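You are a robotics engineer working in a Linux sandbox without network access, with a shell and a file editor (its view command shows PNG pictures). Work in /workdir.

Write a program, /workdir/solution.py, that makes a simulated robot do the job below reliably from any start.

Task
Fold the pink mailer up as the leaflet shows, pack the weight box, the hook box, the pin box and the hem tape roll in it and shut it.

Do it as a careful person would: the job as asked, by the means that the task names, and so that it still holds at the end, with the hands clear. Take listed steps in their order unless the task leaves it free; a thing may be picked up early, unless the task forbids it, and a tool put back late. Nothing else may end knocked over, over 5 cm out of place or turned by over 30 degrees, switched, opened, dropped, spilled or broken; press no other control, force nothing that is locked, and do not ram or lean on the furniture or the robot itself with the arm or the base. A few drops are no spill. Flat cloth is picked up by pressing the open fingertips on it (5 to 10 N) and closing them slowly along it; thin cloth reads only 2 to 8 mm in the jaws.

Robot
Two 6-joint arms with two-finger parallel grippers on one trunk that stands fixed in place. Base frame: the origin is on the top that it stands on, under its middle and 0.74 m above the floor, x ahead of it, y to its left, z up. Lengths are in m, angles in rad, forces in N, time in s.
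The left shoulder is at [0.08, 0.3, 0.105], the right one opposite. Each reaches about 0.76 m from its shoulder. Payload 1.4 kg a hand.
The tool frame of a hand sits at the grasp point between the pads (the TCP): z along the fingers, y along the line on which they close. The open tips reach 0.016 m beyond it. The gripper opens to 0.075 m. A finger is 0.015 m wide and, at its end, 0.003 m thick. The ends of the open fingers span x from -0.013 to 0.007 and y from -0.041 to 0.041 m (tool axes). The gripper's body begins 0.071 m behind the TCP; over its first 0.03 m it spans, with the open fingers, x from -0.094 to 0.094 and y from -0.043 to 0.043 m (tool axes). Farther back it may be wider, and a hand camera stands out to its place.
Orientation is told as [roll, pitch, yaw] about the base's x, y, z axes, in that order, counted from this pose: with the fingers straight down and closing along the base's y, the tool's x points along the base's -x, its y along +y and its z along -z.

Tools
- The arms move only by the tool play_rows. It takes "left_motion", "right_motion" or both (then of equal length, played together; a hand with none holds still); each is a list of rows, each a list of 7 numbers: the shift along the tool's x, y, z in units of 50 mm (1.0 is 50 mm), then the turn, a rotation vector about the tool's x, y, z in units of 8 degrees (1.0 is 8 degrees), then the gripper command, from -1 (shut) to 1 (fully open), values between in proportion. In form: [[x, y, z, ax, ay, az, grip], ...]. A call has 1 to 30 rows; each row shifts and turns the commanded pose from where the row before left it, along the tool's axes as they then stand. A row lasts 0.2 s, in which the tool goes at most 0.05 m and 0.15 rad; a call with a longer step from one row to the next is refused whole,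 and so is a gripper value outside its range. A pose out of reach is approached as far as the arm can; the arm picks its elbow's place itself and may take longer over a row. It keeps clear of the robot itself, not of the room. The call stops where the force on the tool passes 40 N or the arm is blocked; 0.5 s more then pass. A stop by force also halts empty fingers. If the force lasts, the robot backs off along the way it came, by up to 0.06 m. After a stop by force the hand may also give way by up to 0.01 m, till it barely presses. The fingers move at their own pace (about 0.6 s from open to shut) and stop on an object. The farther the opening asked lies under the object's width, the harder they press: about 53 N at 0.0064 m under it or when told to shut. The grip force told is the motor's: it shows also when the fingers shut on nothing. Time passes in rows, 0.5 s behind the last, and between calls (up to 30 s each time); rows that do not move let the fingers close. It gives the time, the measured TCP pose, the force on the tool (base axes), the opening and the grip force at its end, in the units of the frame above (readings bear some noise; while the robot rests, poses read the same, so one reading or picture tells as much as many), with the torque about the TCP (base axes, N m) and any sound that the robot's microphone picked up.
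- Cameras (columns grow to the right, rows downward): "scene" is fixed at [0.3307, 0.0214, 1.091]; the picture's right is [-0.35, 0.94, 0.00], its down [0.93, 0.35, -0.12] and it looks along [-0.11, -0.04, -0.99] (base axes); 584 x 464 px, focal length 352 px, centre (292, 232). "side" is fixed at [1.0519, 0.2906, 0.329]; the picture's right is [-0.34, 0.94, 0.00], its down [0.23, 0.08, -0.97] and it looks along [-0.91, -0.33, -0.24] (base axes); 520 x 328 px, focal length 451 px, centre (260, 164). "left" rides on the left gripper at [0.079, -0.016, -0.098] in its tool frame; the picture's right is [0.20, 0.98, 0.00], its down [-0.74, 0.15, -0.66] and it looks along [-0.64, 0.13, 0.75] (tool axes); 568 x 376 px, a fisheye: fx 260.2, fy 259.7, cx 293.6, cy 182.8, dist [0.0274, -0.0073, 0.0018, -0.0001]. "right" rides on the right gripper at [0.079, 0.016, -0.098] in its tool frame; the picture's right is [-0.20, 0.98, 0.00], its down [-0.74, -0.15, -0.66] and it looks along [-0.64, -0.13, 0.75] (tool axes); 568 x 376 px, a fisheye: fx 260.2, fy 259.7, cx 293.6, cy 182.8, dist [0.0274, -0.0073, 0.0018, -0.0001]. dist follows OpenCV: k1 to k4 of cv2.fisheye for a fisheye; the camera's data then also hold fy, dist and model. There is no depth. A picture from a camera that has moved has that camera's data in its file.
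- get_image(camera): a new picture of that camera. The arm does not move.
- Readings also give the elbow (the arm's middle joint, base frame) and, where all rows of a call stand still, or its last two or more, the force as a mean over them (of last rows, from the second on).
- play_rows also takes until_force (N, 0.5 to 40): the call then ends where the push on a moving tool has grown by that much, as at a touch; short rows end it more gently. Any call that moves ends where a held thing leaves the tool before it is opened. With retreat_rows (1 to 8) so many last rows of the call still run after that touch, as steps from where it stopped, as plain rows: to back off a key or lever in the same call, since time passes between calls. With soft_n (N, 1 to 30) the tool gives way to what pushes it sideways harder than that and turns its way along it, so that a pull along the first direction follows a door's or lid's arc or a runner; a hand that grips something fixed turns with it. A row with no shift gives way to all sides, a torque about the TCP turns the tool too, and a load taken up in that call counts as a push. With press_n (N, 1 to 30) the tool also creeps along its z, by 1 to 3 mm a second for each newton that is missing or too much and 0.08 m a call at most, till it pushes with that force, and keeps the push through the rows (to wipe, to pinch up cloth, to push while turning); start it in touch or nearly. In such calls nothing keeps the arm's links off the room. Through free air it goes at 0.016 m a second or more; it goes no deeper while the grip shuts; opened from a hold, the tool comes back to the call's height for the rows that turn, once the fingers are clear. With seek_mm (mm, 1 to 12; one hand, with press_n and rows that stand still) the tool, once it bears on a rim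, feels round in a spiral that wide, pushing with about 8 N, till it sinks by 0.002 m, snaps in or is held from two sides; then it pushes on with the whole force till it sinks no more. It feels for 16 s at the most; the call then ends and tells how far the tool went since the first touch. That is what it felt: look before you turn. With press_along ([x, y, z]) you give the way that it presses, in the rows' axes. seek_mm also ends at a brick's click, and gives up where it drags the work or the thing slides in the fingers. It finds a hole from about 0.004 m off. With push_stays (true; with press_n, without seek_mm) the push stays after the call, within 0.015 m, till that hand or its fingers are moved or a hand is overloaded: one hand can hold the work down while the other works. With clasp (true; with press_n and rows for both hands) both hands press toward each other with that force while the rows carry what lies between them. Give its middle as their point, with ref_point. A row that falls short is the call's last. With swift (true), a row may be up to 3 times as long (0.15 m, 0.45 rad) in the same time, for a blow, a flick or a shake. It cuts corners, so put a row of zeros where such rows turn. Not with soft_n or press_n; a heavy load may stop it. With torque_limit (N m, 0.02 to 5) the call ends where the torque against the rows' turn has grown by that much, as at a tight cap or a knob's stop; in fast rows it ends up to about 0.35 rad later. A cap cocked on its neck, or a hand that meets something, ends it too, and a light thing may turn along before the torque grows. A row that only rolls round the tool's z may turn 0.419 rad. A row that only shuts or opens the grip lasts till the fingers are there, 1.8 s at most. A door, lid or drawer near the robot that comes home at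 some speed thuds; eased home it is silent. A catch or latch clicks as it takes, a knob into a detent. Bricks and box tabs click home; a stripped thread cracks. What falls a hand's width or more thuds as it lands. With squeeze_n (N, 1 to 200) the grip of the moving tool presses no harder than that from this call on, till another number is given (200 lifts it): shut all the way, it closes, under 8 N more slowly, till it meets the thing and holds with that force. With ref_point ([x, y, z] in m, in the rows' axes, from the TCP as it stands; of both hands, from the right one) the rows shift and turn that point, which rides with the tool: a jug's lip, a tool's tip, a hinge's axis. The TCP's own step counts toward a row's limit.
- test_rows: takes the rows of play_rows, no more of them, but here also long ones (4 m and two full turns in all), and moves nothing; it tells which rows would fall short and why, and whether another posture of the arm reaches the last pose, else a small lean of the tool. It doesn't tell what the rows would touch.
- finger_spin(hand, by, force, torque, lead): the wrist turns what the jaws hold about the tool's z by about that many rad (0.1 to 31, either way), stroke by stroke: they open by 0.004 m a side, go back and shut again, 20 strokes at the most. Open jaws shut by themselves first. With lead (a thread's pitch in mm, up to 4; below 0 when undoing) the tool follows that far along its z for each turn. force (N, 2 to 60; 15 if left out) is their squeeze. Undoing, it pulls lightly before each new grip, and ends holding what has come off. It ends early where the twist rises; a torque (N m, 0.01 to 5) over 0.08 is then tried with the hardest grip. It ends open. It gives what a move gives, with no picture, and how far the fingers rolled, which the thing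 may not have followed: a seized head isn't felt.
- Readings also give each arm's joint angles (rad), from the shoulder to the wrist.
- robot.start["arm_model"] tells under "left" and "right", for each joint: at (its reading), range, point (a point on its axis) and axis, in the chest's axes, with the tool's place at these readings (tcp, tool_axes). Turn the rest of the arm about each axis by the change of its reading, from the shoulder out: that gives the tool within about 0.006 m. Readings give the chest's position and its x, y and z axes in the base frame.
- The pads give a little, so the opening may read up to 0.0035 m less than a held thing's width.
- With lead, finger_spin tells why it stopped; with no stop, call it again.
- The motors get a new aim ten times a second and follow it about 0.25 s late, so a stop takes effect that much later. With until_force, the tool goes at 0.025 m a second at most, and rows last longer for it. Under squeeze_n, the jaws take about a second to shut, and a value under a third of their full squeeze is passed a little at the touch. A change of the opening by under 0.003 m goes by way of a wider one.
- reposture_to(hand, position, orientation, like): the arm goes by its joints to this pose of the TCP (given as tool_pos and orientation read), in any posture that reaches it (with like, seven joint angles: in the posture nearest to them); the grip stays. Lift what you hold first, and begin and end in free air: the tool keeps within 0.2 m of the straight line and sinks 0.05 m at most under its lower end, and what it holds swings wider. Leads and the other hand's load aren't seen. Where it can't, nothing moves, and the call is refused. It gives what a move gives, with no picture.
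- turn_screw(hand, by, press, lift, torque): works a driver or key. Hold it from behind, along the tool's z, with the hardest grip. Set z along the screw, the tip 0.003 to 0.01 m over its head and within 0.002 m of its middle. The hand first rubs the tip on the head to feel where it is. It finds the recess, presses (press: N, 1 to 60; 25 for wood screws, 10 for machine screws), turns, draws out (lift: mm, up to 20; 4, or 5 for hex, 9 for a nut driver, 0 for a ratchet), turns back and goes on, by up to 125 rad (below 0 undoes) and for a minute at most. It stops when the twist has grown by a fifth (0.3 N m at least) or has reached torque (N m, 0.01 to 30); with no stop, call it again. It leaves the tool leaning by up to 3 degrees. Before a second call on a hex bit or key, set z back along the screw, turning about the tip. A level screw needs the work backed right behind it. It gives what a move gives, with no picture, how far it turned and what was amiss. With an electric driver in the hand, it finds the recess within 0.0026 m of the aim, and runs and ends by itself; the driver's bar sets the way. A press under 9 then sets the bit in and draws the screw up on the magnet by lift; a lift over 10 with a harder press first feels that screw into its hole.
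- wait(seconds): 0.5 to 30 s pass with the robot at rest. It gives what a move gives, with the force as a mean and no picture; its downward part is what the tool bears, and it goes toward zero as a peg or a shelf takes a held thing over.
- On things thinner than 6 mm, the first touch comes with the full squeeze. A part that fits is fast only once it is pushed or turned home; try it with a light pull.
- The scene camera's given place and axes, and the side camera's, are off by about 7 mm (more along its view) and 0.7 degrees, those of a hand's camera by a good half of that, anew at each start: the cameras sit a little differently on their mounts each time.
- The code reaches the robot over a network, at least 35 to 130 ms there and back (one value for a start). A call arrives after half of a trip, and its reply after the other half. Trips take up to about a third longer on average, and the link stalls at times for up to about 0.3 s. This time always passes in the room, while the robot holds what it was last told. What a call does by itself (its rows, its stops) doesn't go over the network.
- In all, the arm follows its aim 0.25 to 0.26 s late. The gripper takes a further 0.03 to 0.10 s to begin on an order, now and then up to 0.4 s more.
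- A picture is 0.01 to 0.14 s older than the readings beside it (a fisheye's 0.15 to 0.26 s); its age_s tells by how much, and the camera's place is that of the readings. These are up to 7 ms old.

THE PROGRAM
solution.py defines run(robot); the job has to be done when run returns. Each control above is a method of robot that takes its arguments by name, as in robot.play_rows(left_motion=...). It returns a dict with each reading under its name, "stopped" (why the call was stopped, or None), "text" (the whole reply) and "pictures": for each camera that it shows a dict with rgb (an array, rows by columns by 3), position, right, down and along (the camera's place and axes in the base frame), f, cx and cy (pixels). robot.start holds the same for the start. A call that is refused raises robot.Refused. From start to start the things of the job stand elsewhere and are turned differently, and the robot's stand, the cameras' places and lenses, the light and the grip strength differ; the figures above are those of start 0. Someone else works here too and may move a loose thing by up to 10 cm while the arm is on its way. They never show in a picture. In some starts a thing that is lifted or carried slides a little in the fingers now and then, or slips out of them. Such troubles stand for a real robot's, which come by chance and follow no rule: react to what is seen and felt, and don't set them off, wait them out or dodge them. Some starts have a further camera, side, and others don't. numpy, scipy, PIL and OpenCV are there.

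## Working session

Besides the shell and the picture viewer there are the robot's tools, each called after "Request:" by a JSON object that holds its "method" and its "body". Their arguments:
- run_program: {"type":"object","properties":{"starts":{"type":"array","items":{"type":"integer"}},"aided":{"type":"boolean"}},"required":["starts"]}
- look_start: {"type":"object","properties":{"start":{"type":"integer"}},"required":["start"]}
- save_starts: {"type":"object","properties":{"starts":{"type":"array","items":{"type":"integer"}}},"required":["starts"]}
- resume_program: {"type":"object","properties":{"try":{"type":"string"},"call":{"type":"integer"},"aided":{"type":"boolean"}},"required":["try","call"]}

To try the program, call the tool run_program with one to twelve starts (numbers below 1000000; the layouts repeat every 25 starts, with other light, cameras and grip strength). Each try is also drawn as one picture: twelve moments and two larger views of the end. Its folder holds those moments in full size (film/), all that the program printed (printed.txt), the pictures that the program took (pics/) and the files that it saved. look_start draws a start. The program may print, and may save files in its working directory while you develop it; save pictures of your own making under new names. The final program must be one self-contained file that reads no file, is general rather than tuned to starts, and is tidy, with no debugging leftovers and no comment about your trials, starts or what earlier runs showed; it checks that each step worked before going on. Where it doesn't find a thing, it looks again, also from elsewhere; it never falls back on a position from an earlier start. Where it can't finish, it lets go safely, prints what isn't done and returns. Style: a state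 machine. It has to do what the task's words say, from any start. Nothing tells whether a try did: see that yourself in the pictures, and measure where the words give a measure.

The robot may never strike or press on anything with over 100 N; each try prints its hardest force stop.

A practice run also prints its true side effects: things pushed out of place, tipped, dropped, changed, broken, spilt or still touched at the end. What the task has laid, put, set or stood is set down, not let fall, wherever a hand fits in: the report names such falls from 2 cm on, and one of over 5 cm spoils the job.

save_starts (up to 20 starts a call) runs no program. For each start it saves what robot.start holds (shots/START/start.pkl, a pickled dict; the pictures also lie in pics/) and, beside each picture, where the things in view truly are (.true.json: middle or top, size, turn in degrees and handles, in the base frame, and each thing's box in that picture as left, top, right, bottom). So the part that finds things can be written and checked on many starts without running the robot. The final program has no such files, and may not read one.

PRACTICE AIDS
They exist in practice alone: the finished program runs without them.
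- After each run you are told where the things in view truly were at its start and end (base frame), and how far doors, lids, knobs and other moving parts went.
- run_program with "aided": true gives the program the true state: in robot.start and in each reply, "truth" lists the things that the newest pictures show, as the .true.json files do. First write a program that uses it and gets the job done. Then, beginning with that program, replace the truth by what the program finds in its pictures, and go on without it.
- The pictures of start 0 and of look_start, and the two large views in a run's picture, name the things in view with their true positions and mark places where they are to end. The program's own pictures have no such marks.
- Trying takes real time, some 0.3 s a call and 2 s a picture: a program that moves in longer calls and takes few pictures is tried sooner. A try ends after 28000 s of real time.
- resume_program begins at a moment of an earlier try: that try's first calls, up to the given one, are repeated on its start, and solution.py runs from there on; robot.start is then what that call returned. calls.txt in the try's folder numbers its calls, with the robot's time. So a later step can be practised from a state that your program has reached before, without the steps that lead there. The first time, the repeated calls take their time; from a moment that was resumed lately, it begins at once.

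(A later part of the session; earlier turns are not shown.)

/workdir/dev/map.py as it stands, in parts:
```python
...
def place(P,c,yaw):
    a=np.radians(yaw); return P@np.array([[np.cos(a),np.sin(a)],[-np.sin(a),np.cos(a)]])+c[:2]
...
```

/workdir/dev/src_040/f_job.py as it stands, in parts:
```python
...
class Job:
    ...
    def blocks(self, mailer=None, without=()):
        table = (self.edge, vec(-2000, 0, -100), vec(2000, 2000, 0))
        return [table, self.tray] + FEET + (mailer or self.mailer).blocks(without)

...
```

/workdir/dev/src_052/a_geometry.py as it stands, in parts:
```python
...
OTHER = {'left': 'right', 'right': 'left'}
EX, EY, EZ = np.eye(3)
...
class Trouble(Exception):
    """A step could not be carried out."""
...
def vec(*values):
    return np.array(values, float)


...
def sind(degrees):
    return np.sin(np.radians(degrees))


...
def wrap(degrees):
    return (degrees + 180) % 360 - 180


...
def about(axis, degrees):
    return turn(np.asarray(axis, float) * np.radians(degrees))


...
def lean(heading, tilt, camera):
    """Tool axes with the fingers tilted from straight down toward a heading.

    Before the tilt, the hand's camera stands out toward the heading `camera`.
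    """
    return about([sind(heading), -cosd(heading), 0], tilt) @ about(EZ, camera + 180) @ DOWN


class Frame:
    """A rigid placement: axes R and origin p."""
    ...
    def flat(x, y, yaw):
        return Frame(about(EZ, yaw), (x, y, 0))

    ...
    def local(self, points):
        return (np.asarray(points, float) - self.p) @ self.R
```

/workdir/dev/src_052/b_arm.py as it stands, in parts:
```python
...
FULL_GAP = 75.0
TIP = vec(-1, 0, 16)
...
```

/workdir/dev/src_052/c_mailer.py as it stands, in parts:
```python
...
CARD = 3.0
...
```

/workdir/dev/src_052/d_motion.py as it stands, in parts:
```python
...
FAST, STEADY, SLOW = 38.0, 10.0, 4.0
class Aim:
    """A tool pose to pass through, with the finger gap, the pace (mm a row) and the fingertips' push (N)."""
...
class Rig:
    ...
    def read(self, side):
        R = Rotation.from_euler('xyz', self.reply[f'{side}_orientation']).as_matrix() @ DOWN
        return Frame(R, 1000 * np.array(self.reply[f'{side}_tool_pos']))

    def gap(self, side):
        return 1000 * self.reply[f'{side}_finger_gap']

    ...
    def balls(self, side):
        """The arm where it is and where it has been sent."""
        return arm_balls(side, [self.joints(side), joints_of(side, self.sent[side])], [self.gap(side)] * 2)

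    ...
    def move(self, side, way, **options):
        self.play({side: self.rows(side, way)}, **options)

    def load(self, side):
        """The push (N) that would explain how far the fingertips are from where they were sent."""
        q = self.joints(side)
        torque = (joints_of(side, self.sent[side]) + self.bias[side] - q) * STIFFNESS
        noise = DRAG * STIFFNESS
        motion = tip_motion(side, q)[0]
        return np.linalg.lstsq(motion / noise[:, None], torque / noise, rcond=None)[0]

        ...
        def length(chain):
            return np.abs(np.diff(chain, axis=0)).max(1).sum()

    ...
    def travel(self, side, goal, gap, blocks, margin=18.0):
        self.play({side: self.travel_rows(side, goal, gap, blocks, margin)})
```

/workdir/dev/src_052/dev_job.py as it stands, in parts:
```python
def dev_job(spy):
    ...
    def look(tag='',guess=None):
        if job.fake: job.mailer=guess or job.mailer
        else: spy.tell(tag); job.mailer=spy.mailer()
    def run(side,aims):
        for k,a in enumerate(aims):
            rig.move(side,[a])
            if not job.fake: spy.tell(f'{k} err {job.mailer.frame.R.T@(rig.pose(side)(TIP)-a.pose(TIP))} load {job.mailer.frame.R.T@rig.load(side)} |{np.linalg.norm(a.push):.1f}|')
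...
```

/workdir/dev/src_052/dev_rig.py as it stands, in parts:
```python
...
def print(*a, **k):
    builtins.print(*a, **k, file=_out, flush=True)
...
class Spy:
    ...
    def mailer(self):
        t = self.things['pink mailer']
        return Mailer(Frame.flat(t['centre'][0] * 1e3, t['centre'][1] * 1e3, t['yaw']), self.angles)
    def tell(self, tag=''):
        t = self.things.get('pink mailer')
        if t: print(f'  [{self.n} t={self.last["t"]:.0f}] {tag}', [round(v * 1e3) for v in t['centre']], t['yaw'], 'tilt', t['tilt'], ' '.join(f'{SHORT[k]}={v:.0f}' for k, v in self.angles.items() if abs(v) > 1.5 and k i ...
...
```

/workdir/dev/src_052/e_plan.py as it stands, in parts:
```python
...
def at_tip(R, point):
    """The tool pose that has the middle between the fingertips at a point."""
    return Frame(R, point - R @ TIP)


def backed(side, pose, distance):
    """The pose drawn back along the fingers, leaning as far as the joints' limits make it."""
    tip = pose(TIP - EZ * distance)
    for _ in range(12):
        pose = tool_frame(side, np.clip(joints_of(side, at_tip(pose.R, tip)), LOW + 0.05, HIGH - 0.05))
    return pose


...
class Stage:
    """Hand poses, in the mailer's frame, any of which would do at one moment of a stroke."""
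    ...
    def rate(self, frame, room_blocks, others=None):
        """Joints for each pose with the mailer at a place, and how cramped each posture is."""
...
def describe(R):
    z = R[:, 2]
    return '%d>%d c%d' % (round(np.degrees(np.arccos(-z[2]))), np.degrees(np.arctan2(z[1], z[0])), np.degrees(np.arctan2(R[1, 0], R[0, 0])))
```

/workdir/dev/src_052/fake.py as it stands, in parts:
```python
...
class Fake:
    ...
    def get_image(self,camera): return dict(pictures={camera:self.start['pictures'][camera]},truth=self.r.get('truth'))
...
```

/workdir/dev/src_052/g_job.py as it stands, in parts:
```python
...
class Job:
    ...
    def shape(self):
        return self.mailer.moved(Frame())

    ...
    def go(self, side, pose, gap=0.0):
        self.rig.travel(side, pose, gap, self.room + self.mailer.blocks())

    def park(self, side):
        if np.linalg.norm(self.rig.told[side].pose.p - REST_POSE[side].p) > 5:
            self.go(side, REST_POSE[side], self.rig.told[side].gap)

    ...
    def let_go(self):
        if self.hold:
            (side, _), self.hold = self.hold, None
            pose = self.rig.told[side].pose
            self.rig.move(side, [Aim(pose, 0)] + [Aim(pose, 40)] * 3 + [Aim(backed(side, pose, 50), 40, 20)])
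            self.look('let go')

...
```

```bash
cd /workdir/src; cat g_job.py
```

```text
# ---------------------------------------------------------------- the job

REST_POSE = {side: Frame(lean(0, 10, 180), (330, -MIRROR[side] * 300, 150)) for side in SIDES}
REGRIP = 60.0
DWELL = 8.0


class Job:
    def __init__(self, rig, edge, tray, mailer):
        self.rig, self.edge, self.tray, self.mailer = rig, edge, tray, mailer
        self.hold = None

    @property
    def shape(self):
        return self.mailer.moved(Frame())

    @property
    def room(self):
        return [(self.edge, vec(-2000, 0, -100), vec(2000, 2000, 0)), self.tray] + FEET

    def go(self, side, pose, gap=0.0):
        self.rig.travel(side, pose, gap, self.room + self.mailer.blocks())

    def park(self, side):
        if np.linalg.norm(self.rig.told[side].pose.p - REST_POSE[side].p) > 5:
            self.go(side, REST_POSE[side], self.rig.told[side].gap)

    def withdraw(self, side, distance=40.0):
        told = self.rig.told[side]
        self.rig.move(side, [Aim(told.pose, told.gap), Aim(backed(side, told.pose, distance), told.gap, 20)])

    def stroke(self, stages):
        """The way through the stages from where the mailer lies, clear of the other arm as it stands."""
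        stroke = Stroke(stages, self.mailer.frame, self.room, self.rig.balls(OTHER[stages[0].side]))
        print('   stroke', stroke.side, round(stroke.cost), stroke.note)
        return stroke

    def press(self, side, aim):
        """Set the shut fingertips down and bear on the card."""
        self.go(side, Frame(p=EZ * 21) @ aim.pose)
        down = Frame(p=-EZ * 8) @ aim.pose
        self.rig.move(side, [Aim(down, 0, SLOW), Aim(down, 0, SLOW, aim.push[2] * EZ)])

    # ---- where to work

    def crowding(self, shape, centres, yaw):
        """How badly the mailer would fit at each centre: clear of the tray and the robot, and safe on the table."""
        turned = Frame.flat(0, 0, yaw)
        points = turned(shape.rim_points()) + centres[:, None]
        raised = points[:, points[0, :, 2] > 6]
        robot = np.minimum(np.linalg.norm(raised[..., :2], axis=-1).min(1) - POST_RADIUS, block_gaps(raised, 0, FEET))
        tray = block_gaps(points, 0, [self.tray])
        inside = np.minimum(*(self.edge.local(centres + turned(point))[:, 1] for point in (vec(0, -20, 0), BALANCE)))
        return shortfall(robot, 28, 3) + shortfall(tray, 14, 2.5) + shortfall(inside, 42, 3)

    def station(self, usual, stages, holding):
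        """The place, near the usual one, where both hands have most room; and the strokes of worker and holder there."""
        here, shape, places = self.mailer.frame, self.shape, []
        grid = np.mgrid[-80:81:20, -100:101:20, 0:1].reshape(3, -1).T + vec(*usual[:2], 0)
        for yaw in usual[2] + np.arange(-45, 46, 15):
            away = ((grid[:, :2] - usual[:2]) ** 2).sum(1) / 30 ** 2 + ((yaw - usual[2]) / 12) ** 2
            places += [(8 + cost, Frame.flat(*centre[:2], yaw)) for cost, centre in zip(self.crowding(shape, grid, yaw) + away, grid)]
        places = [(self.crowding(shape, here.p[None], here.yaw)[0] / 2, here)] + sorted(places, key=lambda place: place[0])[:60]
        best, tried = (np.inf,), 0
        for prior, frame in places:
            if best[0] < prior + 18:
                break
            tried += 1
            try:
                work = Stroke(stages, frame, self.room)
                if prior + work.cost < best[0]:
                    hold = Stroke([holding], frame, self.room, work.balls())
                    best = min(best, (prior + work.cost + hold.cost, frame, work, hold), key=lambda choice: choice[0])
            except Trouble:
                continue
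        if best[0] > 400:
            raise Trouble('there is no room for the hands')
        print('   station', tried, round(best[0]), best[1].p[:2], round(best[1].yaw % 360), 'work', round(best[2].cost), 'hold', round(best[3].cost))
        return best[1:]

    def way_to(self, goal):
        """Places through which the mailer can slide and turn to a goal."""
        start = self.mailer.frame
        if goal is start:
            return [start]
        sweep = (goal.yaw - start.yaw + 120) % 360 - 120
        count = int(max(abs(sweep) / 15, np.linalg.norm(goal.p - start.p) / 40)) + 2
        yaws = start.yaw + np.linspace(0, sweep, count)[1:-1]
        grid = np.mgrid[-140:141:10, -140:141:10, 0:1].reshape(3, -1).T + goal.p
        grid = grid[self.edge.local(grid)[:, 1] > 40]
        costs = [self.crowding(self.shape, grid, yaw) + ((grid - goal.p) ** 2).sum(1) / 120 ** 2 for yaw in yaws]
        chain, cost = cheapest_chain([start.p[None]] + [grid] * len(yaws) + [goal.p[None]], [np.zeros(1)] + costs + [np.zeros(1)], 1 / 25)
        print('   way', round(cost))
        return [start] + [Frame.flat(*grid[k, :2], yaw) for k, yaw in zip(chain[1:], yaws)] + [goal]

    # ---- holding and carrying

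    def take_hold(self, side, grip):
        """Pinch a panel and bring it to the grip's slope."""
        pose = grip.found(self.mailer)
        self.go(side, backed(side, pose, 48), 40)
        self.rig.move(side, [Aim(pose, 40, 12)])
        closing = [Aim(pose, gap) for gap in (20, 10, 0, 0)]
        if 'ear' not in grip.panel:
            closing.append(Aim(self.mailer.frame @ grip.pose, 0, 6))
            self.mailer = self.mailer.folded(grip.angles)
        self.rig.move(side, closing)
        print('   gap', self.rig.gap(side))
        self.hold = (side, grip)
        self.look('gripped')

    def carry(self, frames):
        side = self.hold[0]
        held = self.mailer.frame.inverse() @ self.rig.told[side].pose
        raised = [Aim(Frame(p=EZ * 2) @ frame @ held, 0, 18) for frame in frames]
        self.rig.move(side, raised + [Aim(frames[-1] @ held, 0)])
        self.mailer = self.mailer.moved(frames[-1])

    def let_go(self):
        if self.hold:
            (side, _), self.hold = self.hold, None
            pose = self.rig.told[side].pose
            self.rig.move(side, [Aim(pose, 0)] + [Aim(pose, 40)] * 3 + [Aim(backed(side, pose, 50), 40, 20)])
            self.look('let go')

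    def legs(self, grips, frames, last_side, others):
        """Holds and the stretches of the way that they carry, with few changes of grip.

        The last hold may be asked to be a given hand's, and to keep clear of the other arm's postures.
        """
        holds = [(side, grip) for side in SIDES for grip in grips]
        stages = [gripping(side, grips, self.shape) for side in SIDES]
        costs = [np.hstack([stage.rate(frame, self.room)[1] for stage in stages]) for frame in frames]
        ahead = np.hstack([stage.rate(frames[-1], self.room, others)[1] + (0 if last_side in (stage.side, None) else np.inf)
                           for stage in stages])
        choices = []
        for cost in costs[::-1]:
            best = (ahead + cost).argmin()
            changed = REGRIP + ahead[best] + cost[best]
            choices.insert(0, (best, changed < ahead))
            ahead = cost + np.minimum(changed, ahead)
        now, legs = holds.index(self.hold) if self.hold in holds else None, []
        for frame, (best, change) in zip(frames, choices):
            if legs:
                legs[-1][1].append(frame)
            if now is None or change[now]:
                now = best
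            if not legs or legs[-1][0] != holds[now]:
                legs.append((holds[now], [frame]))
        print('   legs', np.round(ahead.min()), [(s, describe(g.pose.R), g.pose(TIP).round().tolist(), len(f)) for (s, g), f in legs])
        return legs

    def bring(self, grips, goal, last_side=None, others=None):
        """Slide and turn the mailer to a goal, and keep hold of it."""
        for hold, stretch in self.legs(grips, self.way_to(goal), last_side, others):
            if hold != self.hold:
                self.let_go()
                self.park(OTHER[hold[0]])
                self.take_hold(*hold)
            if len(stretch) > 1:
                self.park(OTHER[hold[0]])
                self.carry(stretch)
                self.look('carried')

    # ---- the folds

    def drag_to_edge(self):
        """Slide the blank till the front wall juts out over the table's edge."""
        here, base = self.edge.local(self.mailer.frame.p), self.edge.local(BASE['right'])
        goal = self.edge(vec(max(here[0], base[0] + 207), HALF_WIDTH + 16, 0))
        for attempt in range(4):
            frame = self.mailer.frame
            shift = frame.local(goal)
            if np.linalg.norm(shift) < 9:
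                return
            points = BALANCE + unit(shift) * 60 + EZ * CARD + np.outer((0, 1), shift)
            push = unit(shift) * 10 * FRICTION - EZ * 7
            first, last = self.stroke([pressing('left', point, self.shape.blocks(), push) for point in points]).aims
            self.press('left', first)
            way, gone = frame.R @ unit(shift), 0.0
            while (goal - self.mailer.frame.p) @ way > 4 and self.mailer.frame.local(first.pose(TIP) + way * gone)[1] > -58:
                gone += min(40, 1.3 * (goal - self.mailer.frame.p) @ way + 3)
                R = between(first.pose, last.pose, min(1, gone / np.linalg.norm(shift))).R
                self.rig.move('left', [Aim(self.rig.told['left'].pose, 0, push=first.push),
                                       Aim(at_tip(R, first.pose(TIP) + way * gone - EZ * 8), 0, 6, first.push)])
                self.look('dragging', self.mailer.moved(Frame(p=way * 30) @ self.mailer.frame))
            self.rig.move('left', [Aim(self.rig.told['left'].pose, 0, push=-EZ * 3)])
            self.withdraw('left', 30)
            self.look('dragged')

    def fold_wall(self, wall):
        """The left hand pins the floor while the right hand pushes the wall over, then presses it down to set it."""
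        stages, holding = wall_stages(self.shape, wall)
        self.park('right')
        work = Stroke(stages, self.mailer.frame, self.room)
        hold = Stroke([holding], self.mailer.frame, self.room, work.balls(slice(4, -3)))
        print('   press', round(hold.cost), hold.note)
        self.press('left', hold.aims[0])
        aims = self.stroke(stages).aims
        self.go('right', aims[0].pose)
        self.run('right', aims[1:-3])
        self.rig.rest(DWELL)
        self.look('held')
        self.run('right', aims[-3:])
        self.mailer = self.mailer.folded({wall: 75, 'lid': -28} if wall == 'back wall' else
                                         {wall: 88, 'left front ear': -28, 'right front ear': -28})
        self.withdraw('left', 70)
        self.park('right')

    def raise_back_wall(self):
        goal, *_ = self.station(vec(215, -75, 230), *wall_stages(self.shape, 'back wall'))
        self.bring(FRONT_GRIPS + STEEP_GRIPS, goal)
        self.let_go()
        self.fold_wall('back wall')

    def fold_ear(self, ear, usual):
        side = ear.split()[0]
        goal, work, _ = self.station(usual, ear_stages(self.shape, ear), gripping(OTHER[side], FRONT_GRIPS, self.shape))
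        self.bring(FRONT_GRIPS, goal, OTHER[side], work.balls())
        aims = self.stroke(ear_stages(self.shape, ear)).aims
        self.go(side, aims[0].pose)
        self.run(side, aims[1:-2])
        self.rig.rest(2)
        self.run(side, aims[-2:])
        self.mailer = self.mailer.folded({ear: 80})
        self.look('ear')

    def fold_flap(self, side, usual):
        holder = OTHER[side]
        first = self.mailer.angles[f'{holder} inner wall'] < 80
        grips = EAR_GRIPS[holder] if first else END_GRIPS[holder]
        shape = self.shape.folded(grips[0].angles)
        goal, work, _ = self.station(usual, flap_stages(shape, side, first), gripping(holder, grips, shape))
        if first and goal is not self.mailer.frame:
            self.bring(FRONT_GRIPS, goal)
            goal = self.mailer.frame
        self.bring(grips, goal, holder, work.balls())
        mailer, panel = self.mailer, self.hold[1].panel
        aims = self.stroke(flap_stages(self.shape, side, first)).aims
        held = mailer.panel_frames()[panel].inverse() @ self.rig.told[holder].pose

        def holding(roll, back):
            """The holder rolls the box, leans the back wall to lift its ear over the flap, and stands it straight."""
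            pose = mailer.folded({'back wall': back}).moved(mailer.frame @ rolled(side, roll)).panel_frames()[panel] @ held
            return Aim(pose, 0, STEADY, -EZ * (PIN if back > 90 else 4 if back < 80 else back - 87))

        self.rig.move(holder, [holding(0, 91)])
        self.look('straight')
        self.rig.move(holder, [holding(*FLAP_STAGES[0][:2])])
        self.go(side, aims[0].pose)
        for (roll, back, *_), aim in zip(FLAP_STAGES[1:], aims[1:]):
            hold = holding(roll, back)
            self.together({side: aim, holder: hold})
        for gap in (28, 18, 10, 6):
            self.together({side: Aim(aims[-1].pose, gap, SLOW, -EZ * 1), holder: hold})
        astride = self.rig.pose(side)
        for gap in (9, 12, 24):
            self.together({side: Aim(astride, gap, SLOW), holder: hold})
        top = Frame(p=EZ * (WALL_HEIGHT + 2 - astride(TIP)[2]) - END[side] * 2 * mailer.frame.R[:, 0]) @ astride
        self.together({side: Aim(Frame(p=EZ * 16) @ top, 24), holder: hold})
        self.together({side: Aim(Frame(p=EZ * 16) @ top, 5), holder: hold})
        self.together({side: Aim(top, 5, SLOW), holder: hold})
        for force in (6, 12):
            self.together({side: Aim(Frame(p=-EZ * 5) @ top, 5, SLOW, -EZ * force), holder: hold})
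        self.withdraw(side, 40)
        self.mailer = self.mailer.folded(dict.fromkeys(end_parts(side), 90))
        self.look('flap')

    def together(self, aims):
        self.rig.play(self.rig.paired_rows(aims), True)

    def run(self, side, aims):
        self.rig.move(side, aims)
```

```bash
cd /workdir/src; cat dev_job.py dev_rig.py fake.py mk.sh o.sh ang.py x4.py x5.py; echo; ls ..; ls ../runs 2>/dev/null | tail -5
```

```text
def dev_job(spy):
    rig,edge,tray=aided_job(spy); job=Job(rig,edge,tray,spy.mailer())
    def look(tag='',guess=None):
        if job.fake: job.mailer=guess or job.mailer
        else: spy.tell(tag); job.mailer=spy.mailer()
    def run(side,aims):
        for k,a in enumerate(aims):
            rig.move(side,[a])
            if not job.fake: spy.tell(f'{k} err {job.mailer.frame.R.T@(rig.pose(side)(TIP)-a.pose(TIP))} load {job.mailer.frame.R.T@rig.load(side)} |{np.linalg.norm(a.push):.1f}|')
    def together(aims):
        rig.play(rig.paired_rows(aims),True); side=next(iter(aims)); a=aims[side]; R=job.mailer.frame.R.T
        job.fake or spy.tell(f'err {R@(rig.pose(side)(TIP)-a.pose(TIP))} load {R@rig.load(side)} ff {R@a.push} gap {a.gap:.0f}/{rig.gap(side):.1f}')
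    job.together=together
    if STATE and STATE.get('hold'): job.hold=(STATE['hold'][0],all_grips()[STATE['hold'][1]])
    spy.job=job; job.slow=run; job.look=look; job.fake=isinstance(spy.robot,globals().get('Fake',int))
    if job.fake: spy.robot.job=job
    return job


import pickle, builtins, time
_out = open('out.txt', 'w')
def print(*a, **k):
    builtins.print(*a, **k, file=_out, flush=True)
np.set_printoptions(precision=1, suppress=True, linewidth=200)
LOG = []; STATE = None
SHORT = {n: ''.join(w[0] for w in n.split()) if n != 'lid' else 'lid' for n in CREASES}
class Spy:
    """Wraps the robot: logs every call and keeps the newest truth."""
    def __init__(self, robot):
        self.robot, self.start, self.Refused = robot, robot.start, robot.Refused
        self.job = None; self.n = 0; self.angles = dict.fromkeys(CREASES, 0.0); self.things = {}; self.fresh = set(); self.last = robot.start
        
        if STATE: self.angles.update(STATE['angles']); self.things.update(STATE['things']); self.n=STATE['n']
        self.take(robot.start); LOG.append(dict(n=0, name='start', r=robot.start))
    def take(self, r):
        self.fresh = set()
        for t in r.get('truth') or []:
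            self.things[t['name']] = t
            if t['name'].startswith('pink') and 'now' in t: self.angles[t['name'][12:]] = t['now']; self.fresh.add(t['name'][12:])
    def __getattr__(self, name):
        def call(**kw):
            r = getattr(self.robot, name)(**kw); self.n += 1; self.take(r)
            if 'left_tool_pos' in r: self.last = r
            LOG.append(dict(n=self.n, name=name, kw=kw, r=r, last=self.last, angles=dict(self.angles), fresh=set(self.fresh), state=self.state()))
            odd = [k + ': ' + str(r[k])[:150] for k in r if not (k.startswith(('left_', 'right_', 'chest')) or 'joints allow' in k or k in ('text', 't', 'truth', 'pictures', 'stopped', 'stops so far', 'arm_model', 'taken'))]
            if r.get('stopped') or odd: print('   !', self.n, r.get('stopped'), odd)
            return r
        return call
    def state(self):
        if not self.job: return None
        g=self.job.rig; f=lambda F:(F.R.tolist(),F.p.tolist())
        return dict(sent={s:f(g.sent[s]) for s in SIDES},told={s:(f(a.pose),float(a.gap),a.push.tolist()) for s,a in g.told.items()},slack={s:g.slack[s].tolist() for s in SIDES},
            angles={k:float(v) for k,v in self.angles.items()},things={k:v for k,v in self.things.items() if k in ('pink mailer','notions order tray') or k.endswith((' box','roll'))},hold=self.job.hold and (self.job.hold[0],all_grips().index(self.job.hold[1])))
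    def mailer(self):
        t = self.things['pink mailer']
        return Mailer(Frame.flat(t['centre'][0] * 1e3, t['centre'][1] * 1e3, t['yaw']), self.angles)
    def tell(self, tag=''):
        t = self.things.get('pink mailer')
        if t: print(f'  [{self.n} t={self.last["t"]:.0f}] {tag}', [round(v * 1e3) for v in t['centre']], t['yaw'], 'tilt', t['tilt'], ' '.join(f'{SHORT[k]}={v:.0f}' for k, v in self.angles.items() if abs(v) > 1.5 and k in self.fresh))
BIASES={(402,228):([-3.1,.3,1.8,.1,-1.7,2.],[-1,.3,.8,-1.3,-1.4,1.1]),(529,265):([-1.4,.65,1.05,.35,-.85,1.45],[-.45,-1.7,3.2,-3.7,1.6,-1.9]),
  (121,525):([.1,1,-.8,.7,1.6,-1.2],[-1,.1,0,-.8,-1.1,-.9])}
BIAS={s:np.zeros(6) for s in SIDES}
def aided_job(spy):
    t=spy.things['notions order tray']; key=tuple(round(v*1e3) for v in t['centre'][:2]); rig=Rig(spy)
    if key in BIASES: BIAS.update(right=np.radians(BIASES[key][0]),left=np.radians(BIASES[key][1]))
    rig.bias=BIAS
    for s in SIDES: rig.take_over(s,rig.told[s].gap)
    if STATE and STATE.get('sent'):
        for s in SIDES:
            rig.sent[s]=Frame(*STATE['sent'][s]); p,g,push=STATE['told'][s]; rig.told[s]=Aim(Frame(*p),g,push=push); rig.slack[s]=np.array(STATE['slack'][s])
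    tray=(Frame.flat(*key,t['yaw']),vec(-103,-80,0),vec(103,80,26))
    edge=Frame.flat(318,90,90) if key[1]>500 else Frame.flat(225,-225,45) if key!=(324,191) else Frame.flat(260,-260,45)
    return rig,edge,tray
def run(robot):
    spy = Spy(robot)
    try:
        main(spy)
    finally:
        pickle.dump(LOG, open('log.pkl', 'wb'))
def all_grips(): return FRONT_GRIPS+STEEP_GRIPS+sum(EAR_GRIPS.values(),[])+sum(END_GRIPS.values(),[])
"""Kinematic stand-in for the robot, to dry-run solution.py offline."""
import pickle,sys,numpy as np
exec(open('/workdir/solution.py').read())
import sys; _out=sys.stdout
class Fake:
    class Refused(Exception): pass
    def __init__(self,start):
        self.start=start; self.r=dict(start); rig=Rig(self); self.T={s:rig.read(s) for s in SIDES}; self.r['stopped']=None
    def put(self,s,T,gap):
        q,room=solve_joints(s,T.R,T.p); q=q[0]; m=MIRROR[s]
        if room[0]<0: print('   FAKE: out of reach',s,np.round(q,2).tolist())
        self.T[s]=T; self.r[s+'_tool_pos']=list(T.p/1e3); self.r[s+'_orientation']=list(Rotation.from_matrix(T.R@DOWN).as_euler('xyz'))
        self.r[s+'_joint angles']=[m*q[0],q[1],0,q[2],q[3],m*q[4]+np.pi/2,m*q[5]]; self.r[s+'_finger_gap']=gap/1e3
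    def play_rows(self,left_motion=None,right_motion=None,**kw):
        n=len(left_motion or right_motion); worst=1e9; low=1e9
        for k in range(n):
            for s,m in (('left',left_motion),('right',right_motion)):
                if m:
                    r=np.array(m[k]); assert np.linalg.norm(r[:3])<=1 and np.linalg.norm(r[3:6])*np.radians(8)<=.15
                    self.put(s,self.T[s]@Frame(turn(r[3:6]*np.radians(8)),r[:3]*50),(r[6]+1)*37.5)
            rig=Rig.__new__(Rig); rig.reply=self.r; rig.bias=BIAS; b={s:arm_balls(s,rig.joints(s),rig.gap(s)) for s in SIDES}
            worst=min(worst,robot_gaps(b['left'],b['right'])[0],robot_gaps(b['right'])[0])
            low=min(low,*[block_gaps(b[s][:,FINGER_COUNT:HAND_COUNT],RADII[FINGER_COUNT:HAND_COUNT],self.job.room)[0] for s in SIDES])
        if worst<14 or low<6: print('   FAKE: robot gap %.0f, table gap %.0f'%(worst,low))
        self.r['t']+=n*.2+.6; self.r=dict(self.r); return self.r
    def wait(self,seconds): self.r['t']+=seconds; return self.r
    def get_image(self,camera): return dict(pictures={camera:self.start['pictures'][camera]},truth=self.r.get('truth'))
def load_start(arg):
    import json,glob
    if ':' in arg:
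        d,n=arg.split(':'); L=pickle.load(open(glob.glob(f'/workdir/runs/{d}*/log.pkl')[0],'rb')); e=[e for e in L if e['n']==int(n)][0]
        return {**L[0]['r'],**e['last'],'pictures':L[0]['r']['pictures']}
    s=pickle.load(open(f'/workdir/shots/{arg}/start.pkl','rb')); s['truth']=sum([json.load(open(f))['things'] for f in glob.glob(f'/workdir/shots/{arg}/pics/*.true.json')],[]); return s
if __name__=='__main__':
    for a in sys.argv[1:]:
        f=Fake(load_start(a)); t=time.time()
        try: main(Spy(f))
        except Trouble as e: print('TROUBLE',e,[x.name for x in __import__('traceback').extract_tb(e.__traceback__)][2:])
        print(a,'robot time',round(f.r['t']),'cpu',round(time.time()-t,1))
#!/bin/bash
# mk.sh xN.py [RUN CALL]
cd /workdir/src; cat [a-z]_*.py dev_rig.py dev_job.py $1 > ../solution.py
[ -n "$2" ] && python3 - $2 $3 >> ../solution.py <<'EOP'
import sys,pickle,glob
L=pickle.load(open(glob.glob(f'../runs/{sys.argv[1]}*/log.pkl')[0],'rb')); e=[e for e in L if e['n']==int(sys.argv[2])][0]
st=e.get('state') or dict(angles=e['angles'],things={t['name']:t for t in L[0]['r']['truth'] if t['name']=='notions order tray'})
print('STATE =',repr({**st,'n':e['n']}))
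EOP
python3 -m py_compile ../solution.py
#!/bin/bash
# print out.txt of the newest n runs, compactly
for d in $(ls -d /workdir/runs/* | sort -V | tail -${1:-1}); do echo $d; cat $d/out.txt | sed -E 's/ +/ /g; s/\[ /[/g; s/ \]/]/g; s/ t=[0-9]+\]/]/; s/ tilt 0//; s/([0-9])\.[0-9]?([] ])/\1\2/g' | cut -c1-${2:-230}; done
"""ang.py RUN a b: angles and tips (mailer frame) per call"""
import sys,pickle,glob,numpy as np
for f in ('a_geometry','b_arm','c_mailer'): exec(open(f+'.py').read())
np.set_printoptions(precision=0,suppress=True,linewidth=200)
L=pickle.load(open(glob.glob(f'../runs/{sys.argv[1]}*/log.pkl')[0],'rb'))
SH=lambda n: ''.join(w[0] for w in n.split()) if n!='lid' else 'lid'
for e in L:
    if int(sys.argv[2])<=e['n']<=int(sys.argv[3]) and 'kw' in e:
        st=e['state']; m=st['things']['pink mailer']; F=Frame.flat(m['centre'][0]*1e3,m['centre'][1]*1e3,m['yaw'])
        print(e['n'],{k[0]:len(v) if isinstance(v,list) else v for k,v in e['kw'].items()},F.p[:2],round(F.yaw),*[f"{s[0]}{F.local(Frame(*st['told'][s][0])(TIP))}" for s in SIDES],' '.join(f"{SH(k)}={e['angles'][k]:.0f}" for k in e['fresh'] if abs(e['angles'][k])>2))
def main(spy):
    job=dev_job(spy); job.look()
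    if job.fake:
        h=job.edge.local(job.mailer.frame.p); job.mailer.frame.p=job.edge(vec(max(h[0],job.edge.local(BASE['right'])[0]+207),80,0))
    job.drag_to_edge()
    job.fold_wall('front wall'); job.look('front')
    job.raise_back_wall(); job.look('back')
    job.fold_ear('right front ear',vec(240,-55,275))
    job.fold_ear('right back ear',vec(230,-55,270))
    job.fold_ear('left front ear',vec(250,-75,270))
    job.fold_ear('left back ear',vec(250,-75,270))
    job.fold_flap('left',vec(250,-85,270))
    job.fold_flap('right',vec(230,10,285))
def main(spy):
    job=dev_job(spy); job.look()
    job.fold_flap('left',vec(250,-85,270))
    job.fold_flap('right',vec(230,10,285))

__pycache__
dev
pics
runs
shots
solution.py
src
start0
048_start4
049_start4
050_start4
051_start4
052_start4
```

```bash
cd /workdir; ls runs/052_start4 runs/052_start4/film; ls start0/pics pics | head -20; python3 - <<'E'
import pickle,json
L=pickle.load(open('runs/052_start4/log.pkl','rb'))
e=L[-1]
for k,v in e['state']['things'].items(): print(k,v)
print(e['angles'])
print(json.dumps(json.load(open('shots/4/pics/000_scene.true.json')))[:3000])
E
```

```text
runs/052_start4:
calls.txt
film
film.png
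log.pkl
out.txt
printed.txt
solution.py

runs/052_start4/film:
00_240s.png
01_253s.png
02_253s.png
03_267s.png
04_282s.png
05_282s.png
06_300s.png
07_300s.png
08_316s.png
09_333s.png
10_333s.png
11_346s.png
pics:
a.png
b.png
c.png
m0.png
m12.png
m18.png
m6.png
ortho.png

start0/pics:
000_left.json
000_left.png
000_right.json
000_right.png
000_scene.json
000_scene.png
000_side.json
000_side.png
pink mailer {'name': 'pink mailer', 'centre': [0.248, 0.034, 0.002], 'size': [0.196, 0.128, 0.003], 'yaw': -59.0, 'tilt': 0, 'foot_top_z': [0.0, 0.004]}
weight box {'name': 'weight box', 'centre': [0.544, 0.328, 0.014], 'size': [0.072, 0.046, 0.018], 'yaw': -137.0, 'tilt': 0, 'foot_top_z': [0.005, 0.023]}
hook box {'name': 'hook box', 'centre': [0.465, 0.264, 0.015], 'size': [0.068, 0.046, 0.02], 'yaw': -144.0, 'tilt': 0, 'foot_top_z': [0.005, 0.025]}
pin box {'name': 'pin box', 'centre': [0.593, 0.267, 0.014], 'size': [0.06, 0.04, 0.018], 'yaw': -139.0, 'tilt': 0, 'foot_top_z': [0.005, 0.023]}
hem tape roll {'name': 'hem tape roll', 'centre': [0.514, 0.202, 0.015], 'size': [0.048, 0.048, 0.02], 'yaw': -141.0, 'tilt': 0, 'foot_top_z': [0.005, 0.025]}
notions order tray {'name': 'notions order tray', 'centre': [0.529, 0.265, 0.005], 'size': [0.205, 0.16, 0.009], 'yaw': -141.0, 'tilt': 0, 'foot_top_z': [0.0, 0.009]}
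{'front wall': 86.0, 'back wall': 89.2, 'lid': -20.8, 'tuck flap': -1.1, 'left front ear': 90.0, 'left back ear': 89.9, 'left outer wall': 90.3, 'left wall top': 81.3, 'left inner wall': 99.1, 'left lid wing': -0.6, 'right front ear': 89.5, 'right back ear': 89.6, 'right outer wall': 89.6, 'right wall top': 89.1, 'right inner wall': 90.3, 'right lid wing': 0.3}
{"time_s": 0.0, "things": [{"name": "pink mailer", "centre": [0.233, 0.035, 0.002], "size": [0.196, 0.128, 0.003], "yaw": 45.0, "tilt": 0, "foot_top_z": [0.0, 0.003], "box": [209, 217, 295, 284]}, {"name": "weight box", "centre": [0.544, 0.328, 0.014], "size": [0.072, 0.046, 0.018], "yaw": -137.0, "tilt": 0, "foot_top_z": [0.005, 0.023], "box": [397, 284, 430, 310]}, {"name": "pink mailer inside", "top": [0.231, 0.038, 0.003], "size": [0.152, 0.101], "yaw": 45.0}, {"name": "hook box", "centre": [0.465, 0.264, 0.015], "size": [0.068, 0.046, 0.02], "yaw": -144.0, "tilt": 0, "foot_top_z": [0.005, 0.025], "box": [359, 269, 388, 296]}, {"name": "pin box", "centre": [0.593, 0.267, 0.014], "size": [0.06, 0.04, 0.018], "yaw": -139.0, "tilt": 0, "foot_top_z": [0.005, 0.023], "box": [389, 314, 418, 337]}, {"name": "hem tape roll", "centre": [0.514, 0.202, 0.015], "size": [0.048, 0.048, 0.02], "yaw": -141.0, "tilt": 0, "foot_top_z": [0.005, 0.025], "box": [355, 302, 375, 322]}, {"name": "pink mailer right inner wall", "centre": [0.376, 0.178, 0.002], "handles": [[0.393, 0.195, 0.002]], "moves": "turns", "axis": [0.71, -0.71, 0.0], "pivot": [0.354, 0.156, 0.002], "now": 0.0, "shut_open": [90.0, 0.0], "box": [310, 244, 345, 295]}, {"name": "notions order tray", "centre": [0.529, 0.265, 0.005], "size": [0.205, 0.16, 0.009], "yaw": -141.0, "tilt": 0, "foot_top_z": [0.0, 0.009], "box": [341, 262, 436, 348]}, {"name": "pink mailer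 right wall top", "centre": [0.351, 0.153, 0.002], "moves": "turns", "axis": [0.71, -0.71, 0.0], "pivot": [0.349, 0.151, 0.002], "now": 0.0, "shut_open": [90.0, 0.0], "box": [308, 244, 322, 290]}, {"name": "pink mailer right back ear", "centre": [0.253, 0.19, 0.002], "handles": [[0.273, 0.204, 0.002]], "moves": "turns", "axis": [0.71, -0.71, 0.0], "pivot": [0.232, 0.171, 0.002], "now": 0.0, "shut_open": [90.0, 0.0], "box": [295, 213, 321, 240]}, {"name": "pink mailer right outer wall", "centre": [0.326, 0.128, 0.002], "moves": "turns", "axis": [0.71, -0.71, 0.0], "pivot": [0.303, 0.105, 0.002], "now": 0.0, "shut_open": [90.0, 0.0], "box": [283, 236, 320, 291]}, {"name": "pink mailer right lid wing", "centre": [0.176, 0.25, 0.002], "handles": [[0.183, 0.276, 0.002]], "moves": "turns", "axis": [0.71, -0.71, 0.0], "pivot": [0.161, 0.231, 0.002], "now": 0.0, "shut_open": [90.0, 0.0], "box": [298, 170, 327, 211]}, {"name": "pink mailer right front ear", "centre": [0.388, 0.055, 0.002], "handles": [[0.402, 0.075, 0.002]], "moves": "turns", "axis": [0.71, -0.71, 0.0], "pivot": [0.369, 0.034, 0.002], "now": -0.0, "shut_open": [90.0, 0.0], "box": [275, 285, 303, 310]}, {"name": "pink mailer left front ear", "centre": [0.213, -0.119, 0.002], "handles": [[0.194, -0.133, 0.002]], "moves": "turns", "axis": [-0.71, 0.71, 0.0], "pivot": [0.235, -0.101, 0.002], "now": -0.0, "shut_open": [90.0, 0.0], "box": [183, 261, 210, 288]}, {"name": "pink mailer front wall", "centre": [0.301, -0.033, 0.002], "moves": "turns", "axis": [-0.71, -0.71, 0.0], "pivot": [
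```

View /workdir/runs/052_start4/film.png

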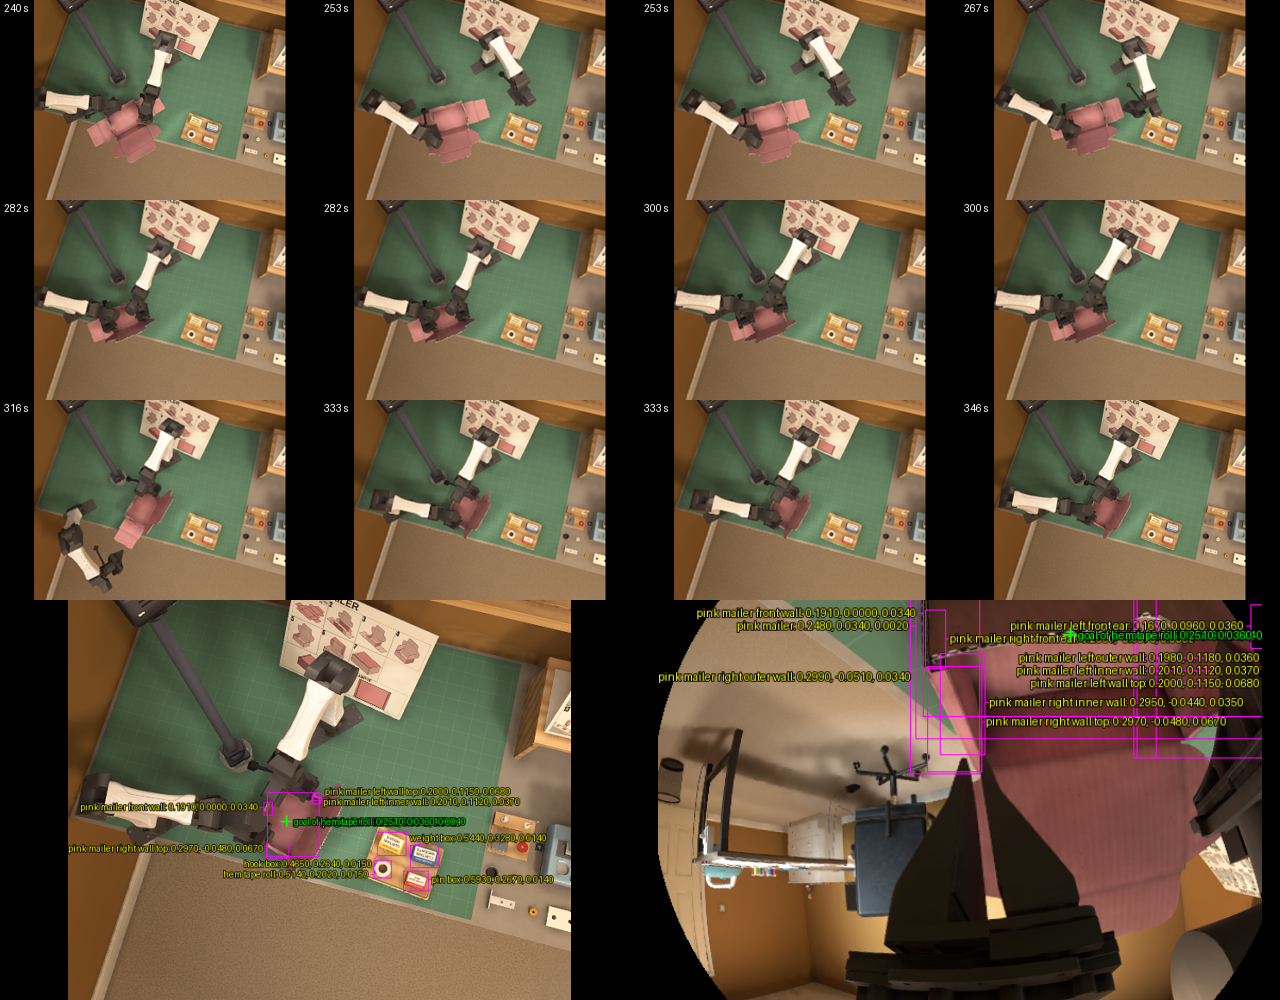

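```bash
cd /workdir; cat runs/052_start4/printed.txt | head -30; python3 - <<'E'
import json,glob
for n in range(25):
    T={t['name']:t for f in glob.glob(f'shots/{n}/pics/*.true.json') for t in json.load(open(f))['things']}
    s=f'{n:2d} '
    for k in ('notions order tray','weight box','hook box','pin box','hem tape roll'):
        t=T[k]; s+=f"{k[:4]} ({t['centre'][0]*1e3:.0f},{t['centre'][1]*1e3:.0f}) {t['yaw']:.0f} {[round(v*1e3) for v in t['size']] if n<3 else ''} "
    print(s)
E
```

```text
 0 noti (402,228) -46 [205, 160, 9] weig (339,238) -42 [72, 46, 18] hook (410,164) -49 [68, 46, 20] pin  (395,292) -44 [60, 40, 18] hem  (466,219) -46 [48, 48, 20] 
 1 noti (368,313) 60 [205, 160, 9] weig (376,249) 64 [72, 46, 18] hook (427,337) 57 [68, 46, 20] pin  (309,288) 62 [60, 40, 18] hem  (359,377) 60 [48, 48, 20] 
 2 noti (382,416) 131 [205, 160, 9] weig (445,403) 135 [72, 46, 18] hook (378,480) 128 [68, 46, 20] pin  (386,352) 133 [60, 40, 18] hem  (318,428) 131 [48, 48, 20] 
 3 noti (356,274) 99  weig (403,230) 103  hook (387,330) 96  pin  (326,217) 101  hem  (309,318) 99  
 4 noti (529,265) -141  weig (544,328) -137  hook (465,264) -144  pin  (593,267) -139  hem  (514,202) -141  
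 5 noti (417,231) -128  weig (418,296) -124  hook (355,215) -131  pin  (480,247) -126  hem  (417,167) -128  
 6 noti (422,337) -82  weig (377,382) -78  hook (391,281) -85  pin  (454,393) -80  hem  (469,292) -82  
 7 noti (377,419) -58  weig (317,442) -54  hook (371,355) -61  pin  (384,483) -56  hem  (438,397) -58  
 8 noti (324,191) 145  weig (388,194) 149  hook (304,253) 142  pin  (343,130) 147  hem  (259,188) 145  
 9 noti (365,154) 109  weig (418,119) 113  hook (384,215) 106  pin  (345,93) 111  hem  (310,189) 109  
10 noti (348,382) -123  weig (343,446) -119  hook (287,361) -126  pin  (408,403) -121  hem  (353,317) -123  
11 noti (121,525) 92  weig (162,475) 96  hook (159,577) 89  pin  (84,473) 94  hem  (80,575) 92  
12 noti (402,207) 173  weig (457,240) 177  hook (356,252) 170  pin  (448,162) 175  hem  (346,174) 173  
13 noti (372,283) 124  weig (433,262) 128  hook (376,347) 121  pin  (368,219) 126  hem  (310,303) 124  
14 noti (396,414) 20  weig (362,360) 24  hook (458,394) 17  pin  (335,433) 22  hem  (431,469) 20  
15 noti (384,344) -35  weig (320,342) -31  hook (403,283) -38  pin  (364,405) -33  hem  (448,348) -35  
16 noti (181,581) -176  weig (229,624) -172  hook (128,617) -179  pin  (234,546) -174  hem  (133,538) -176  
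17 noti (347,241) -132  weig (353,305) -128  hook (284,230) -135  pin  (411,253) -130  hem  (343,177) -132  
18 noti (408,160) -30  weig (344,152) -26  hook (432,101) -33  pin  (383,219) -28  hem  (472,169) -30  
19 noti (356,296) 125  weig (417,276) 129  hook (359,360) 122  pin  (353,232) 127  hem  (294,315) 125  
20 noti (392,380) -48  weig (329,392) -44  hook (398,316) -51  pin  (387,444) -46  hem  (456,369) -48  
21 noti (438,253) 42  weig (426,190) 46  hook (502,258) 39  pin  (374,248) 44  hem  (449,316) 42  
22 noti (445,470) 62  weig (455,407) 66  hook (503,497) 59  pin  (386,444) 64  hem  (434,534) 62  
23 noti (395,386) -26  weig (332,373) -22  hook (424,329) -29  pin  (366,443) -24  hem  (458,400) -26  
24 noti (368,347) -136  weig (377,411) -132  hook (304,340) -139  pin  (431,355) -134  hem  (359,283) -136  
```

```bash
cd /workdir/src; cat >> f_job.py <<'E'


# ---------------------------------------------------------------- packing, in the mailer's frame

class Notion:
    """A thing to pack: its size, its place in the box and whether the fingers close along its length."""

    def __init__(self, size, place, lengthwise):
        self.size, self.place, self.lengthwise = vec(*size), vec(*place, CARD), lengthwise
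        self.width = size[0] if lengthwise else size[1]
        self.round = size[0] == size[1]

    def block(self, frame):
        return frame, self.size * [-0.5, -0.5, 0], self.size * [0.5, 0.5, 1]

    def grips(self):
        """Hand poses in the thing's own frame, whose origin is under its middle."""
        cameras = (90, -90) if self.lengthwise else (0, 180)
        return [at_tip(lean(camera, tilt, camera), vec(0, 0, self.size[2] - 11))
                for camera in cameras for tilt in (-36, -24, -12, 0, 12)]

    def way_in(self):
        """The thing's placements from above the box down to its place. The back row leans to spare the back wall."""
        if self.lengthwise:
            return [Frame(p=self.place + shift) for shift in (vec(0, -5, 80), vec(0, -5, 4), vec(0, 0, 0))]
        return [Frame(about(EX, tilt), self.place + vec(0, y, z + self.width / 2 * sind(tilt)))
                for tilt, y, z in ((5, -24, 80), (7, -16, 6), (13, 0, 0))]


NOTIONS = {
    'weight box': Notion((72, 46, 18), (-39, 27), False),
    'hook box': Notion((68, 46, 20), (39, 27), False),
    'pin box': Notion((60, 40, 18), (-31, -23), True),
    'hem tape roll': Notion((48, 48, 20), (34, -25), True),
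}


def hand_stage(side, poses, blocks, gap, push=(0, 0, 0)):
    return Stage(side, np.array([pose.R for pose in poses]), np.array([pose(TIP) for pose in poses]), blocks, gap, push)
E
cat >> g_job.py <<'E'

    # ---- packing

    def pack(self, name, side='left'):
        notion, frame = NOTIONS[name], self.notions[name]
        self.let_go()
        self.park(OTHER[side])
        grips, others = notion.grips(), self.rig.balls(OTHER[side])
        loose = [NOTIONS[other].block(place) for other, place in self.notions.items() if other != name]
        bare = [block for block in self.room if block is not self.tray]
        wide = min(FULL_GAP, notion.width + 24)
        placing = sum(hand_stage(side, [place @ grip for grip in grips], self.shape.blocks(), notion.width)
                      .rate(self.mailer.frame, self.room, others)[1] for place in notion.way_in())
        turns = [frame @ Frame.flat(0, 0, yaw) for yaw in range(0, 360, 20 if notion.round else 180)]
        picking = [hand_stage(side, [turned @ grip for grip in grips], loose + self.mailer.blocks(), wide)
                   .rate(Frame(), bare, others)[1] for turned in turns]
        costs = np.array(picking) + placing + [(grip.R[2, 0] * 4) ** 2 for grip in grips]
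        if costs.min() > 400:
            raise Trouble(f'the {name} is out of reach')
        which, grip = np.unravel_index(costs.argmin(), costs.shape)
        print('   pack', name, costs.min().round(), np.round(placing).tolist())
        grip, pose = grips[grip], turns[which] @ grips[grip]
        print('   ', describe(pose.R), describe(self.mailer.frame.R @ grip.R))
        self.go(side, backed(side, pose, 45), wide)
        self.rig.move(side, [Aim(pose, wide, 8)] + [Aim(pose, notion.width - 10)] * 4)
        self.look(f'gap {self.rig.gap(side):.1f}')
        above, *down = [self.mailer.frame @ place @ grip for place in notion.way_in()]
        shut = self.rig.told[side].gap
        self.rig.move(side, [Aim(backed(side, pose, 70), shut, 15)])
        self.rig.travel(side, above, shut, self.room + self.mailer.blocks(), 40)
        self.look(f'gap {self.rig.gap(side):.1f} load {self.rig.load(side)}')
        self.run(side, [Aim(down[0], shut, 12), Aim(down[1], shut, SLOW)])
        self.rig.move(side, [Aim(down[1], notion.width + 5)] * 3)
        self.rig.move(side, [Aim(Frame(p=EZ * 16) @ down[0], notion.width + 5, 6), Aim(above, notion.width + 5, 20)])
        self.look('packed')
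E
python3 - <<'E'
s=open('dev_job.py').read()
s=s.replace("        else: spy.tell(tag); job.mailer=spy.mailer()\n","""        else: spy.tell(tag); job.mailer=spy.mailer()
        job.notions={n:Frame(about(EZ,t['yaw']),vec(*t['centre'][:2],t['foot_top_z'][0])*1e3) for n,t in spy.things.items() if n in NOTIONS}
        if tag in('packed','shut') and not job.fake: print('    ',[(n[:4],job.mailer.frame.local(f.p).round().tolist(),round(wrap(f.yaw-job.mailer.frame.yaw)),spy.things[n]['tilt']) for n,f in job.notions.items()])
""")
open('dev_job.py','w').write(s)
E
cat > x5.py <<'E'
def main(spy):
    job=dev_job(spy); job.look()
    for name in NOTIONS: job.pack(name)
    job.park('left'); spy.get_image(camera='scene')
E
./mk.sh x5.py 052_start4 139; OMP_NUM_THREADS=1 python3 fake.py 052_start4:139
```

```text
   pack weight box 1.0 [inf, inf, inf, inf, inf, inf, 1.0, 0.0, 0.0, inf]
    12>42 c-137 12>-59 c120
   FAKE: out of reach left [-1.1, -0.07, 1.6, 1.54, -0.29, -1.61]
   FAKE: out of reach left [-1.05, -0.07, 1.5, 1.54, -0.26, -1.51]
   FAKE: out of reach left [-1.01, -0.06, 1.39, 1.54, -0.24, -1.43]
   FAKE: out of reach left [-0.97, -0.06, 1.29, 1.54, -0.22, -1.35]
   FAKE: out of reach left [-0.93, -0.06, 1.18, 1.54, -0.21, -1.27]
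   FAKE: out of reach left [-0.87, 0.1, 1.12, 1.54, -0.15, -0.12]
   FAKE: out of reach left [-0.91, 0.11, 1.12, 1.54, -0.13, -0.06]
   FAKE: out of reach left [-0.95, 0.12, 1.13, 1.54, -0.12, -0.0]
   FAKE: out of reach left [-1.0, 0.12, 1.13, 1.54, -0.1, 0.06]
   FAKE: out of reach left [-1.01, 0.12, 1.13, 1.54, -0.1, 0.07]
   pack hook box 3.0 [inf, inf, inf, inf, inf, inf, 48.0, 3.0, inf, inf]
    12>35 c-144 12>-59 c120
   FAKE: out of reach left [-0.99, 0.19, 1.03, 1.54, -0.09, 0.08]
   FAKE: out of reach left [-0.92, 0.2, 1.01, 1.54, -0.09, 0.04]
   FAKE: out of reach left [-0.86, 0.21, 0.98, 1.54, -0.08, 0.01]
   FAKE: out of reach left [-0.8, 0.22, 0.96, 1.54, -0.08, -0.03]
   FAKE: out of reach left [-0.74, 0.23, 0.94, 1.54, -0.07, -0.06]
   FAKE: out of reach left [-0.68, 0.23, 0.92, 1.54, -0.07, -0.09]
   FAKE: out of reach left [-0.62, 0.24, 0.89, 1.54, -0.07, -0.13]
   FAKE: out of reach left [-0.56, 0.25, 0.87, 1.54, -0.06, -0.16]
   pack pin box 21.0 [inf, inf, inf, inf, inf, inf, 19.0, 7.0, 51.0, inf]
    24>-49 c131 24>31 c-149
   pack hem tape roll 1.0 [inf, inf, inf, 104.0, inf, inf, 7.0, 1.0, 30.0, inf]
    12>-51 c129 12>31 c-149
   FAKE: out of reach left [-0.88, 0.39, 0.9, 1.54, -0.23, -1.4]
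   FAKE: out of reach left [-0.94, 0.41, 0.93, 1.54, -0.23, -1.46]Traceback (most recent call last):
  File "/workdir/src/fake.py", line 37, in <module>
    try: main(Spy(f))
         ~~~~^^^^^^^^
  File "<string>", line 1296, in main
  File "<string>", line 1235, in call
  File "/workdir/src/fake.py", line 27, in get_image
    def get_image(self,camera): return dict(pictures={camera:self.start['pictures'][camera]},truth=self.r.get('truth'))
                                                             ~~~~~~~~~~~~~~~~~~~~~~^^^^^^^^
KeyError: 'scene'
```

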